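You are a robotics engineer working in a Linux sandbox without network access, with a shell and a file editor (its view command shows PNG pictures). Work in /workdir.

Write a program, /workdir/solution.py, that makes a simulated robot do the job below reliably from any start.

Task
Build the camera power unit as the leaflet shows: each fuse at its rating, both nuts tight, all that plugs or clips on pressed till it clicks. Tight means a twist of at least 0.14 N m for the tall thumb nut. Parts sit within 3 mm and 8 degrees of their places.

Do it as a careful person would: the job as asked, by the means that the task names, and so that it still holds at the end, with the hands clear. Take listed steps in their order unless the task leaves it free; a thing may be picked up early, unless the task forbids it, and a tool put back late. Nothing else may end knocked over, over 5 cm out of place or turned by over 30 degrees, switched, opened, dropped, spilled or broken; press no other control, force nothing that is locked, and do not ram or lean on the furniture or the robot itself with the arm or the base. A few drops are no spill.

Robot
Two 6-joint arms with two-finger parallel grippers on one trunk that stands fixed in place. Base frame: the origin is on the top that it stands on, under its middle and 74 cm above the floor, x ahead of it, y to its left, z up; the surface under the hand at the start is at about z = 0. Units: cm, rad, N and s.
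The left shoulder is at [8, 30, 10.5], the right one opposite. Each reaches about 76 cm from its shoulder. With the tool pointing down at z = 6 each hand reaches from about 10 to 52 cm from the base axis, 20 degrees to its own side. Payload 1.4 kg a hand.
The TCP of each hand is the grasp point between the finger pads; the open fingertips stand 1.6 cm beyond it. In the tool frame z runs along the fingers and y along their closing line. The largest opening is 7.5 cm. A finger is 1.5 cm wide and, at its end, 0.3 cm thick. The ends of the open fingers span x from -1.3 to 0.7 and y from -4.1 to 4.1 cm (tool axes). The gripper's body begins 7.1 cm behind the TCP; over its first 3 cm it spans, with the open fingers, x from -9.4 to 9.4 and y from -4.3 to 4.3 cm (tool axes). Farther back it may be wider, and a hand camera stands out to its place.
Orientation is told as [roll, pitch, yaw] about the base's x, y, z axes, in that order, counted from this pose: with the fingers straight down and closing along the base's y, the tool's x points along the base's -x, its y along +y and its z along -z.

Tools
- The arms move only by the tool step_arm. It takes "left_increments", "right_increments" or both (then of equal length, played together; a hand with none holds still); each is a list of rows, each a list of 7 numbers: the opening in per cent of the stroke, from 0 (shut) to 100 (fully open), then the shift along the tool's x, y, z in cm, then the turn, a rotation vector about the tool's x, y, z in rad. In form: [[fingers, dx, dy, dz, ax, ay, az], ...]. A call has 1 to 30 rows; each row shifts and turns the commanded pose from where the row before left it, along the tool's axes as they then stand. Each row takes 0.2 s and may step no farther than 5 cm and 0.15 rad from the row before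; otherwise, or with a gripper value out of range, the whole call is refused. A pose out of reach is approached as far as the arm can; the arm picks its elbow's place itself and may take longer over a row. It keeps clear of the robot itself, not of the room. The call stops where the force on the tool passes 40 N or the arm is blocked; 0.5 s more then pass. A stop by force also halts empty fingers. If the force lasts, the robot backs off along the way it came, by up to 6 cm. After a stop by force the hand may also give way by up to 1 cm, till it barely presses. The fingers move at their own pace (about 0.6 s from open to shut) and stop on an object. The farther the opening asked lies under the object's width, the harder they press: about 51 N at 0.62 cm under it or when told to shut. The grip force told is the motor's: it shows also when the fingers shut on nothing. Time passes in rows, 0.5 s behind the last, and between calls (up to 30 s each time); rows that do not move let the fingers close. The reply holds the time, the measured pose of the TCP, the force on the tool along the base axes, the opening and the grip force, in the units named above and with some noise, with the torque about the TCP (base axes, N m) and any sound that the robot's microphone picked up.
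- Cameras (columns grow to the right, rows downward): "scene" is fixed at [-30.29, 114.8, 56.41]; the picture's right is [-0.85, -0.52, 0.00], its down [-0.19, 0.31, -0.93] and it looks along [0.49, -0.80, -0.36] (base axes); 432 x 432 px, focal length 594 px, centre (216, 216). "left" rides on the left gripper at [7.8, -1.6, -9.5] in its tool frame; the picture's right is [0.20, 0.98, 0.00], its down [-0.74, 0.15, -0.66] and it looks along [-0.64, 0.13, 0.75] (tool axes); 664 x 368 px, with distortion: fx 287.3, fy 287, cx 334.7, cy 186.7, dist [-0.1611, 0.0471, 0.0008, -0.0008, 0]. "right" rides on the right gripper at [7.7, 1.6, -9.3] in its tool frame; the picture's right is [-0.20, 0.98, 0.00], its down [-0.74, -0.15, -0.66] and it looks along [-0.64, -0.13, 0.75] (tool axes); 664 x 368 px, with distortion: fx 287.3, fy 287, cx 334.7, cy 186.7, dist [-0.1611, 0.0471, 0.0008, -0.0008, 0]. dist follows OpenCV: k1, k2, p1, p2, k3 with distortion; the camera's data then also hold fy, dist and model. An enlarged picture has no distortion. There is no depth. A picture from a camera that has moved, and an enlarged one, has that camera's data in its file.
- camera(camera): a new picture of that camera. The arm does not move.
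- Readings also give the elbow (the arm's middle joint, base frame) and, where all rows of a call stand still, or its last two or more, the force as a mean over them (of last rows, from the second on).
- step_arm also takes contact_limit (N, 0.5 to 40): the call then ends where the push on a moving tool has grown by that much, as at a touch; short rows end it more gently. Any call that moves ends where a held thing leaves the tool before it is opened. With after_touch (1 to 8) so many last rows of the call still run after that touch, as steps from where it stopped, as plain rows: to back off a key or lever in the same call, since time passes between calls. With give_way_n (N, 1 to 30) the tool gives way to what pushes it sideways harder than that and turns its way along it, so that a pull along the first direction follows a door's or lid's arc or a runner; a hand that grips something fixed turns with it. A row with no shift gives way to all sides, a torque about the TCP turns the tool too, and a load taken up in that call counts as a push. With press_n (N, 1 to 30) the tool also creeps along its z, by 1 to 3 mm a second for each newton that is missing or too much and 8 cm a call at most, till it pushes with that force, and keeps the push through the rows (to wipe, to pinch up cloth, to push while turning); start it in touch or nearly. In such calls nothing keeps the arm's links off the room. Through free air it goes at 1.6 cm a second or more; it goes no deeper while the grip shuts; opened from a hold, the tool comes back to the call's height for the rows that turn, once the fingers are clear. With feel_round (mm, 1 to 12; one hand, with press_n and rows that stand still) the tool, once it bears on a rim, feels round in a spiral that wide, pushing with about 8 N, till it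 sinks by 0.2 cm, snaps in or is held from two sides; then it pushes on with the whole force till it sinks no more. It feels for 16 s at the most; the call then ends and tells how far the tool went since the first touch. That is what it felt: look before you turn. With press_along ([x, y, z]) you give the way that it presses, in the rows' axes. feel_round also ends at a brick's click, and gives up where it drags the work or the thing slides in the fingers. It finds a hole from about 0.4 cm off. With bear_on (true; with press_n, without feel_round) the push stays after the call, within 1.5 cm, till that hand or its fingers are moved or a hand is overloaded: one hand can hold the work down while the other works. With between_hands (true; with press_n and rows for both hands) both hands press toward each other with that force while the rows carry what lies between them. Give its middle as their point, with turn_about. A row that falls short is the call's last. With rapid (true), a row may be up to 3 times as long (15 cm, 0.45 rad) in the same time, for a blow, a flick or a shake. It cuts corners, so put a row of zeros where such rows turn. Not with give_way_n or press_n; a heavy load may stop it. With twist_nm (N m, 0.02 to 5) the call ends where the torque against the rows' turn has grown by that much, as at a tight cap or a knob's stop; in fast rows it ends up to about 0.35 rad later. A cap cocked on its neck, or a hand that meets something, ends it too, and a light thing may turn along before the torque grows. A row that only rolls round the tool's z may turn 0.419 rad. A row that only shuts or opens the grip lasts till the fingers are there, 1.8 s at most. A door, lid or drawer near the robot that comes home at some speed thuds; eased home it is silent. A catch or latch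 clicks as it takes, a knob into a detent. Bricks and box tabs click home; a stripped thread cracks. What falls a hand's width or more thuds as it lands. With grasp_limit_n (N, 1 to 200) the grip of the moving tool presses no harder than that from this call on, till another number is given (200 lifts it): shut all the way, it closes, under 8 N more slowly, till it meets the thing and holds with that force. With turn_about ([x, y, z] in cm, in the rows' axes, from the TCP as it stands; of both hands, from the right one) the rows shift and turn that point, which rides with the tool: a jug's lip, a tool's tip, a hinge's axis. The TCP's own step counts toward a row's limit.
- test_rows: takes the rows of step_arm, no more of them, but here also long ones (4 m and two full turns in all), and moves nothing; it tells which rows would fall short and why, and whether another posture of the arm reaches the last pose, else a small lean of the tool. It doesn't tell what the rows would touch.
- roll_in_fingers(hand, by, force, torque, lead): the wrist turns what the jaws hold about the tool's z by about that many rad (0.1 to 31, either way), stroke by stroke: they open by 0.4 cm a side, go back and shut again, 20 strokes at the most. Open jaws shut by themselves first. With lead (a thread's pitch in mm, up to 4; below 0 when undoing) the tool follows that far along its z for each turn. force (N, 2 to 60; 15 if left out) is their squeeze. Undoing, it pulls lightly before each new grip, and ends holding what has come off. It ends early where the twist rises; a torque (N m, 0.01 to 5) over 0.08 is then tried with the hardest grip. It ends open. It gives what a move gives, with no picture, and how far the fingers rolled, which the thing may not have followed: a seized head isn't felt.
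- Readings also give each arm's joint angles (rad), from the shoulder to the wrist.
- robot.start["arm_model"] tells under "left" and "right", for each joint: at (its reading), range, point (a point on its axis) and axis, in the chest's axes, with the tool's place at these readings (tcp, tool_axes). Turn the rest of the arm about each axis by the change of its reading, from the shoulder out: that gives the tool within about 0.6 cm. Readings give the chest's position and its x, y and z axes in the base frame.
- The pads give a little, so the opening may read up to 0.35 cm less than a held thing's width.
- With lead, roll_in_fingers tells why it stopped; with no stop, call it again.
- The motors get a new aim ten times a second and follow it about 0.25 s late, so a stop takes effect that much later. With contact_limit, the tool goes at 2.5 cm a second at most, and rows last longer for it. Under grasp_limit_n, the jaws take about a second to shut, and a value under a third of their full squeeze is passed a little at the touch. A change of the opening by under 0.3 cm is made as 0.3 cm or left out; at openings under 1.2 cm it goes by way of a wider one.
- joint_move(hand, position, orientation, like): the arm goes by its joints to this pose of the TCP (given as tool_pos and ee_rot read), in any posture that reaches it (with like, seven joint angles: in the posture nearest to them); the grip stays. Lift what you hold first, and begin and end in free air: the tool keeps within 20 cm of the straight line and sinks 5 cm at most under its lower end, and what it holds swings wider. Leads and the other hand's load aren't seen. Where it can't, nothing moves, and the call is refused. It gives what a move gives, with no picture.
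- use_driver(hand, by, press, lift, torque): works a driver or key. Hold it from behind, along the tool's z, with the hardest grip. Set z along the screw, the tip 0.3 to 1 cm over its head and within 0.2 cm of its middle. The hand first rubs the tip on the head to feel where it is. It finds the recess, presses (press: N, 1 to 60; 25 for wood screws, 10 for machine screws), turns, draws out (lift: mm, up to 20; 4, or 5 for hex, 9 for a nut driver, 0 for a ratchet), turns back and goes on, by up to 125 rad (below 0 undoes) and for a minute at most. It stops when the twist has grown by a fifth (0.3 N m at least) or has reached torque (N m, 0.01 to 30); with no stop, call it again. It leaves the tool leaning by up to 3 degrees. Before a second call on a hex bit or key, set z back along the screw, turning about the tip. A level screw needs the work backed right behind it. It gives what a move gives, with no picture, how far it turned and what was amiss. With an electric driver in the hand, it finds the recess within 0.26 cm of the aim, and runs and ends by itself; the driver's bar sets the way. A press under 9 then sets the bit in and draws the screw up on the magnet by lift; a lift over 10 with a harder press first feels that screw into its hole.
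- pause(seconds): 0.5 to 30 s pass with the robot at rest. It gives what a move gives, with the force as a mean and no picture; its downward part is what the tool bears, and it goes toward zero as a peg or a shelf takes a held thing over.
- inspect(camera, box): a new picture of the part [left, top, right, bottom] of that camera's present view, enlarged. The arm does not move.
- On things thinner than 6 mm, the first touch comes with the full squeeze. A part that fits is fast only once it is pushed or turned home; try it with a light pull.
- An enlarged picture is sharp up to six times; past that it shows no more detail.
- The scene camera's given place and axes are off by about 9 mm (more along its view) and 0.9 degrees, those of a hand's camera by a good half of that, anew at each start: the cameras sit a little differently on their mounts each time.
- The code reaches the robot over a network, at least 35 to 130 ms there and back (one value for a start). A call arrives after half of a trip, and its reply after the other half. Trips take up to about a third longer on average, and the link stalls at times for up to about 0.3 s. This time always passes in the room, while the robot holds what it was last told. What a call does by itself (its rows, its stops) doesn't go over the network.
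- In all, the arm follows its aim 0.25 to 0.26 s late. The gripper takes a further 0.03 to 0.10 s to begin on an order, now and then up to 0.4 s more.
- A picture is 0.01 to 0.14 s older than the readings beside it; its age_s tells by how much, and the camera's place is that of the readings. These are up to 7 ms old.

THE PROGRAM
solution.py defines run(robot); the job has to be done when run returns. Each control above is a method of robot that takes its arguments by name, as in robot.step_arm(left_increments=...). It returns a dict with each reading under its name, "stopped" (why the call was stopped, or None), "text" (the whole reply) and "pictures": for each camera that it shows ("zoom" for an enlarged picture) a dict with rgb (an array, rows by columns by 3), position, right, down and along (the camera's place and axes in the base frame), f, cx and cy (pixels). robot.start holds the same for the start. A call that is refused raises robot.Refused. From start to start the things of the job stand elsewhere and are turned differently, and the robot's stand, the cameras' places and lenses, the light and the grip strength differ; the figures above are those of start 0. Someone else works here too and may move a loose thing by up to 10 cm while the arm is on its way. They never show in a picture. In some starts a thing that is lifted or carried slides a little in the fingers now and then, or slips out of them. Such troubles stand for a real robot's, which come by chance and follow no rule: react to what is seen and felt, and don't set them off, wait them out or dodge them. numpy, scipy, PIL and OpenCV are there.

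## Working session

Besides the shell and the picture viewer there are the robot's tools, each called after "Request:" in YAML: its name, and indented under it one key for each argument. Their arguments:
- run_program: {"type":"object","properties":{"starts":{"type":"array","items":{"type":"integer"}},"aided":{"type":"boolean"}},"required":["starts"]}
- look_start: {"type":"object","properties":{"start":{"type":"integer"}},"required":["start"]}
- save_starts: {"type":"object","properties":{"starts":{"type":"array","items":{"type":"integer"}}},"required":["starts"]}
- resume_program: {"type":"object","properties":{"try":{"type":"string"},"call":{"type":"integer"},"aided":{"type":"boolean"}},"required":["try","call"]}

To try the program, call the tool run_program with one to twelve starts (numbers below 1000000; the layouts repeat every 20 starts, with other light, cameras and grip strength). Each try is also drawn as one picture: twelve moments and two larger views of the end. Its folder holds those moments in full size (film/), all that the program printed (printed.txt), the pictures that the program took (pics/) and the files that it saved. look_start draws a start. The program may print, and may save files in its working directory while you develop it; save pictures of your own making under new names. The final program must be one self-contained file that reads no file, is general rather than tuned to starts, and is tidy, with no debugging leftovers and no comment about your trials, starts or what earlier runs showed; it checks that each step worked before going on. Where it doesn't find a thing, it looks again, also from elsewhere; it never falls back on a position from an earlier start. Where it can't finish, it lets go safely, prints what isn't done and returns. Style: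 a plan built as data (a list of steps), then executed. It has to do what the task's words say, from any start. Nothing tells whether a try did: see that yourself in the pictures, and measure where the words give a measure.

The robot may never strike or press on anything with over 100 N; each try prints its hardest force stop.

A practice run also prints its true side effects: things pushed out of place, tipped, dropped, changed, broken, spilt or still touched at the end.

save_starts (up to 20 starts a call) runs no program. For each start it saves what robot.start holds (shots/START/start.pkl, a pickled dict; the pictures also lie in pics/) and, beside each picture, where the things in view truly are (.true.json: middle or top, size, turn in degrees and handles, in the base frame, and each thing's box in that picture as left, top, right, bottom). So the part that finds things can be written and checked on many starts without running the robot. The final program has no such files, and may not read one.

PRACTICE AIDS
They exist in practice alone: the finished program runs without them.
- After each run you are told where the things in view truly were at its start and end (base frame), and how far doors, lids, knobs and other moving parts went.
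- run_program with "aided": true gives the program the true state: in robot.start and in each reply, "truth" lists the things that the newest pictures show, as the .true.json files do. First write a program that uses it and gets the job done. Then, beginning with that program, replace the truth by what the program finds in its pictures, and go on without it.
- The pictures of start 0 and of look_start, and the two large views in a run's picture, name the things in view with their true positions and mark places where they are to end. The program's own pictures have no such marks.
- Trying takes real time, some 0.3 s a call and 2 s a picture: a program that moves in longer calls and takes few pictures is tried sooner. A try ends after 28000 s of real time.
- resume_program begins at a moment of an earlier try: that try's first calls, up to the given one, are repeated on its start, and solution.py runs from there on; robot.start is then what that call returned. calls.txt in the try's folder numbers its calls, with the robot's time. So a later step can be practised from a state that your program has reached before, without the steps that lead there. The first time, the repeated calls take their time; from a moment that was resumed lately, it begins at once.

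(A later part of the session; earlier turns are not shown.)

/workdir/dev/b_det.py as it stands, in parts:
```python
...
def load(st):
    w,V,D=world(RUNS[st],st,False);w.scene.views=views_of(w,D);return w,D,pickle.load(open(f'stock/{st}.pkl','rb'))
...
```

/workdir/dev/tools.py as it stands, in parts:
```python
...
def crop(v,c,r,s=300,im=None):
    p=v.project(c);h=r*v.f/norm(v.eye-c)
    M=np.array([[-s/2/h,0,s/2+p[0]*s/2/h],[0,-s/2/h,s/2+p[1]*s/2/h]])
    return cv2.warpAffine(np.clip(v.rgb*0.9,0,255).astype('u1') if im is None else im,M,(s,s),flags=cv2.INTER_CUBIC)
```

View /workdir/runs/033_start601/film.png

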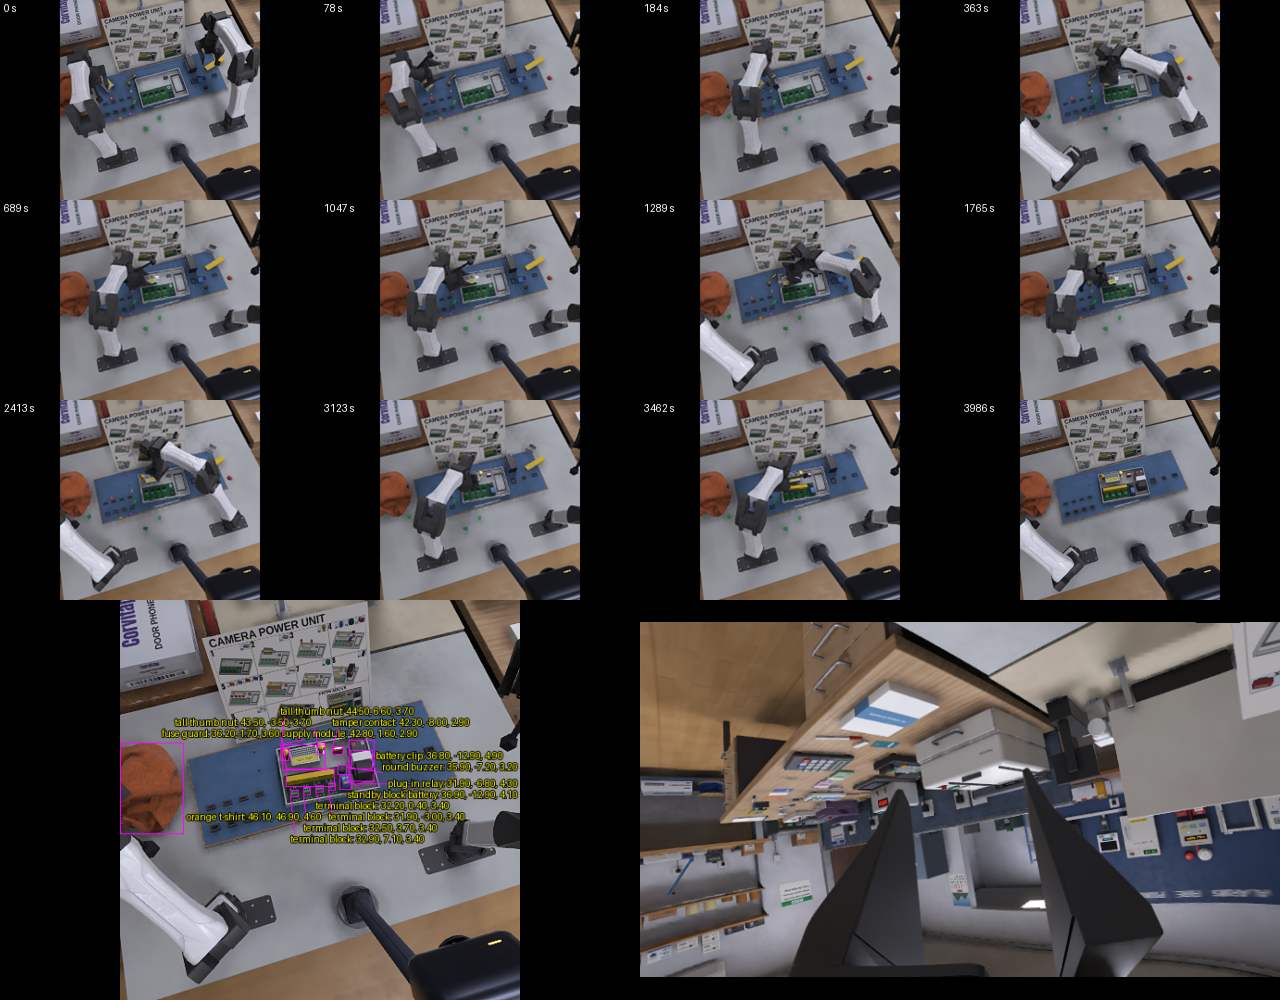

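```bash
cd /workdir; cmp solution.py runs/033_start617/solution.py && echo "solution.py is the file that was run"; rm -f v/*.png; python3 - <<'E'
from PIL import Image,ImageDraw
import glob
S=['033_start600','033_start601','033_start605','033_start610','033_start613','033_start617','032_start514','032_start515','032_start516','032_start519']
sheet=Image.new('RGB',(5*380,2*300))
for i,s in enumerate(S):
    im=Image.open(sorted(glob.glob(f'runs/{s}/film/*.png'))[-1]).convert('RGB');w,h=im.size
    c=im.crop((int(.28*w),int(.22*h),int(.76*w),int(.60*h))).resize((380,300),Image.LANCZOS)
    ImageDraw.Draw(c).text((4,4),s,fill=(255,0,0));sheet.paste(c,(i%5*380,i//5*300))
sheet.save('v/ends.png')
E
for d in runs/032_start5{14,15,16,19}; do echo $d left_tool=$(grep -c 'left the tool' $d/log.txt); done; grep -c -E "left the tool|slipped" runs/033_start*/printed.txt
```

```text
solution.py is the file that was run
runs/032_start514 left_tool=0
runs/032_start515 left_tool=0
runs/032_start516 left_tool=0
runs/032_start519 left_tool=0
runs/033_start600/printed.txt:0
runs/033_start601/printed.txt:1
runs/033_start605/printed.txt:0
runs/033_start610/printed.txt:0
runs/033_start613/printed.txt:0
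runs/033_start617/printed.txt:0
```

View /workdir/v/ends.png

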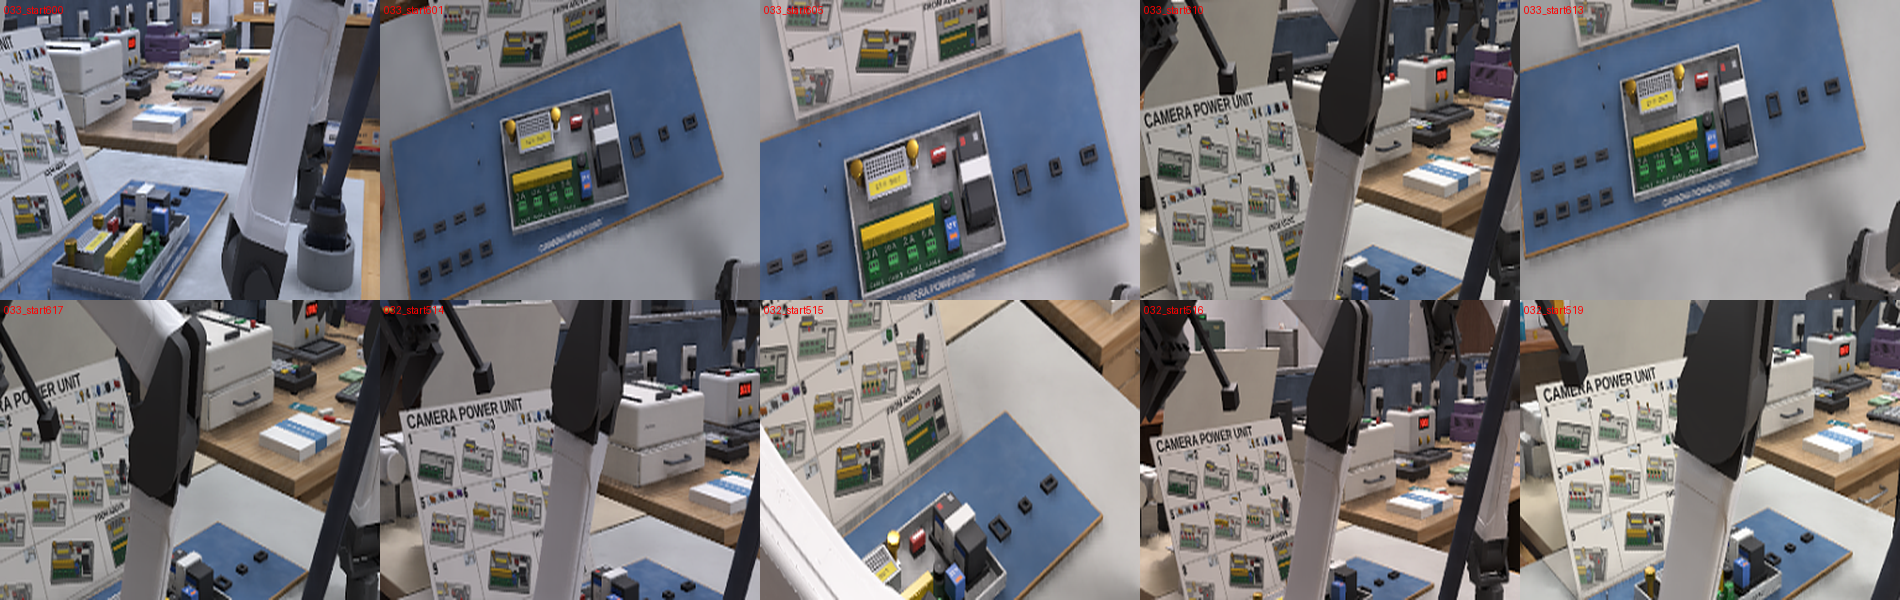

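```bash
cd /workdir; rm -f v/*.png; python3 - <<'E'
from PIL import Image,ImageDraw
import glob,os
sheet=Image.new('RGB',(3*664,2*368))
for r,s in enumerate(('033_start610','033_start617')):
    P=sorted((f for f in glob.glob(f'runs/{s}/pics/*.png') if 'zoom' not in f and 'scene' not in f),key=lambda f:int(os.path.basename(f).split('_')[0]))
    for c,f in enumerate((P[-9],P[-7],P[-5])):
        im=Image.open(f).convert('RGB');ImageDraw.Draw(im).text((4,8),s+' '+os.path.basename(f),fill=(255,0,0));sheet.paste(im,(c*664,r*368))
sheet.save('v/last.png')
E
```

```text
(no output)
```

View /workdir/v/last.png

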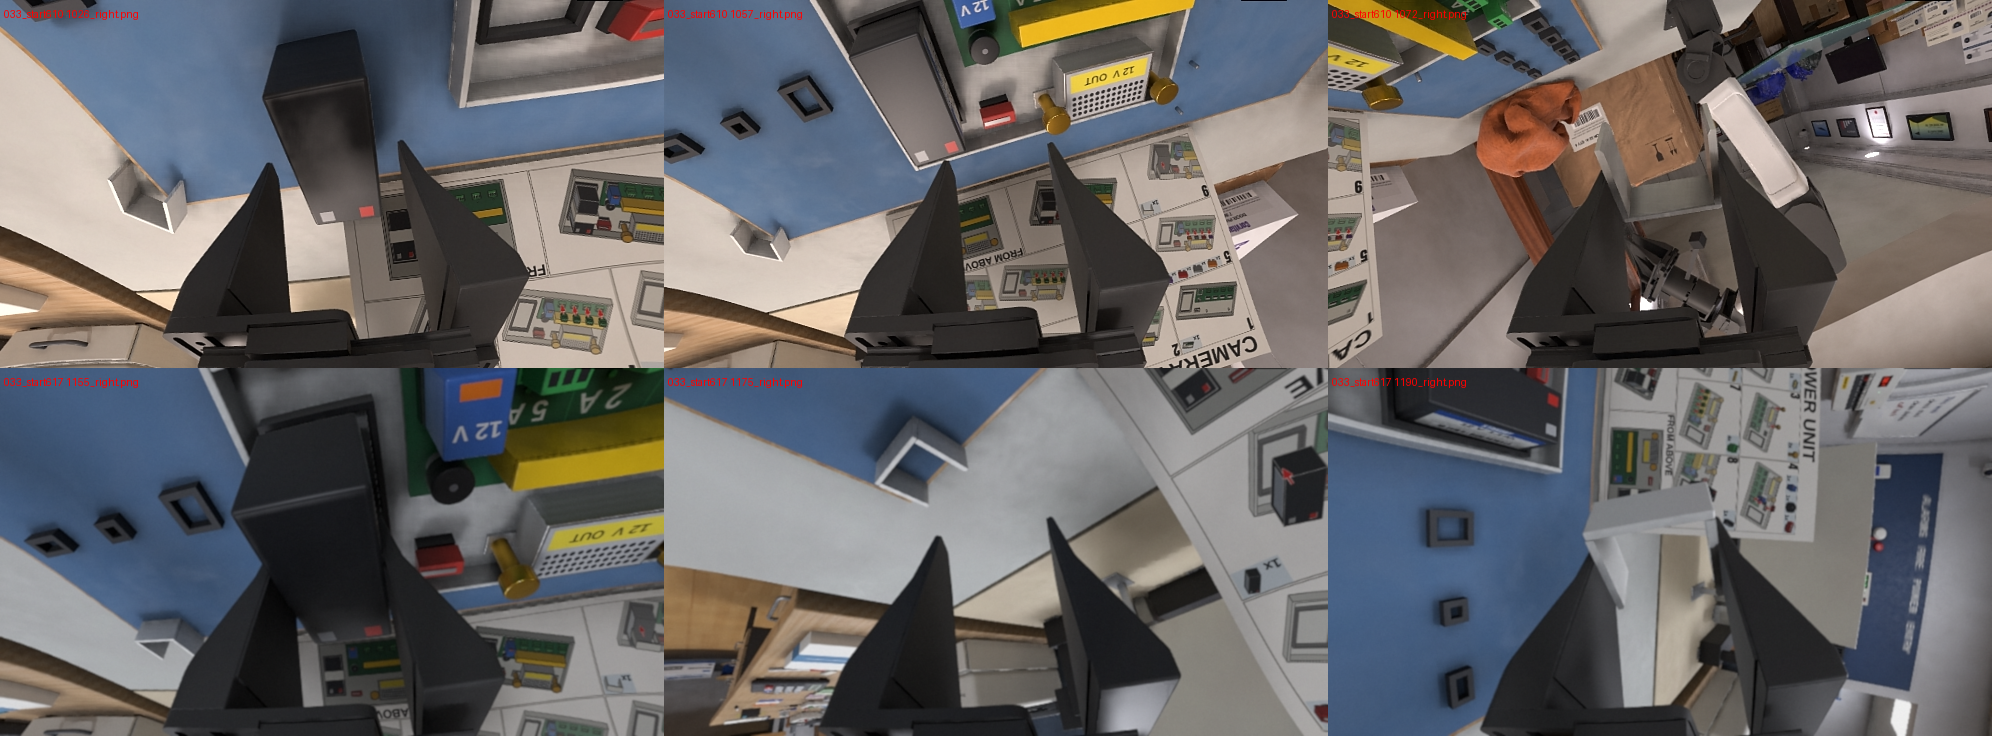

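```bash
cd /workdir; rm -f v/*.png; python3 - <<'E'
from PIL import Image,ImageDraw
import glob,os,json,numpy as np
sheet=Image.new('RGB',(2*664,2*368))
for r,(s,y0) in enumerate((('033_start610',-2.0),('033_start617',3.0))):
    P=sorted((f for f in glob.glob(f'runs/{s}/pics/*.png') if 'zoom' not in f and 'scene' not in f),key=lambda f:-int(os.path.basename(f).split('_')[0]))
    T=np.array([(25.7,y0+3.4*k,3.4) for k in (2,3)]);good=[]
    for f in P:
        d=json.load(open(f[:-4]+'.json'));p=(T-d['position'])@np.c_[d['right'],d['down'],d['along']]
        if (p[:,2]>3).all() and (abs(p[:,0]/p[:,2])<1.1).all() and (abs(p[:,1]/p[:,2])<0.6).all(): good.append(f)
    for c,f in enumerate(good[:2]):
        im=Image.open(f).convert('RGB');ImageDraw.Draw(im).text((4,8),s+' '+os.path.basename(f),fill=(255,0,0));sheet.paste(im,(c*664,r*368))
sheet.save('v/last.png')
E
```

```text
(no output)
```

View /workdir/v/last.png

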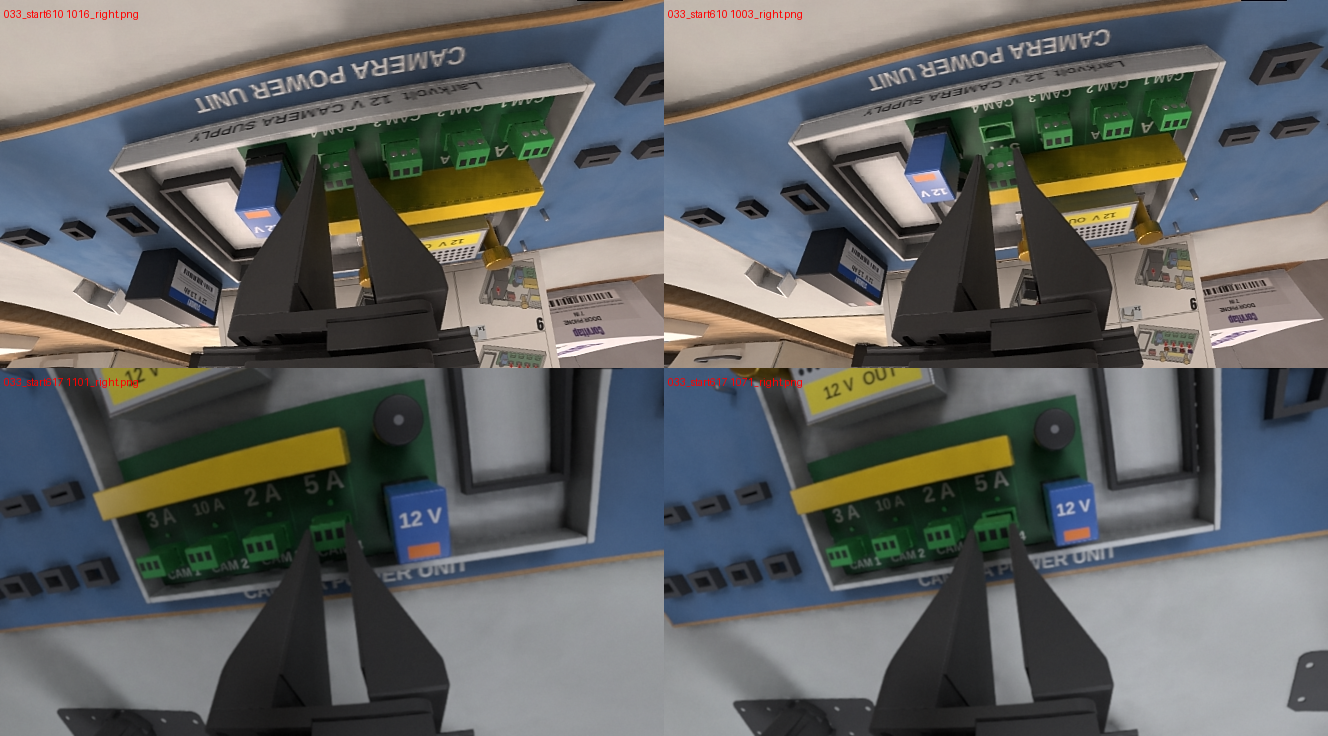

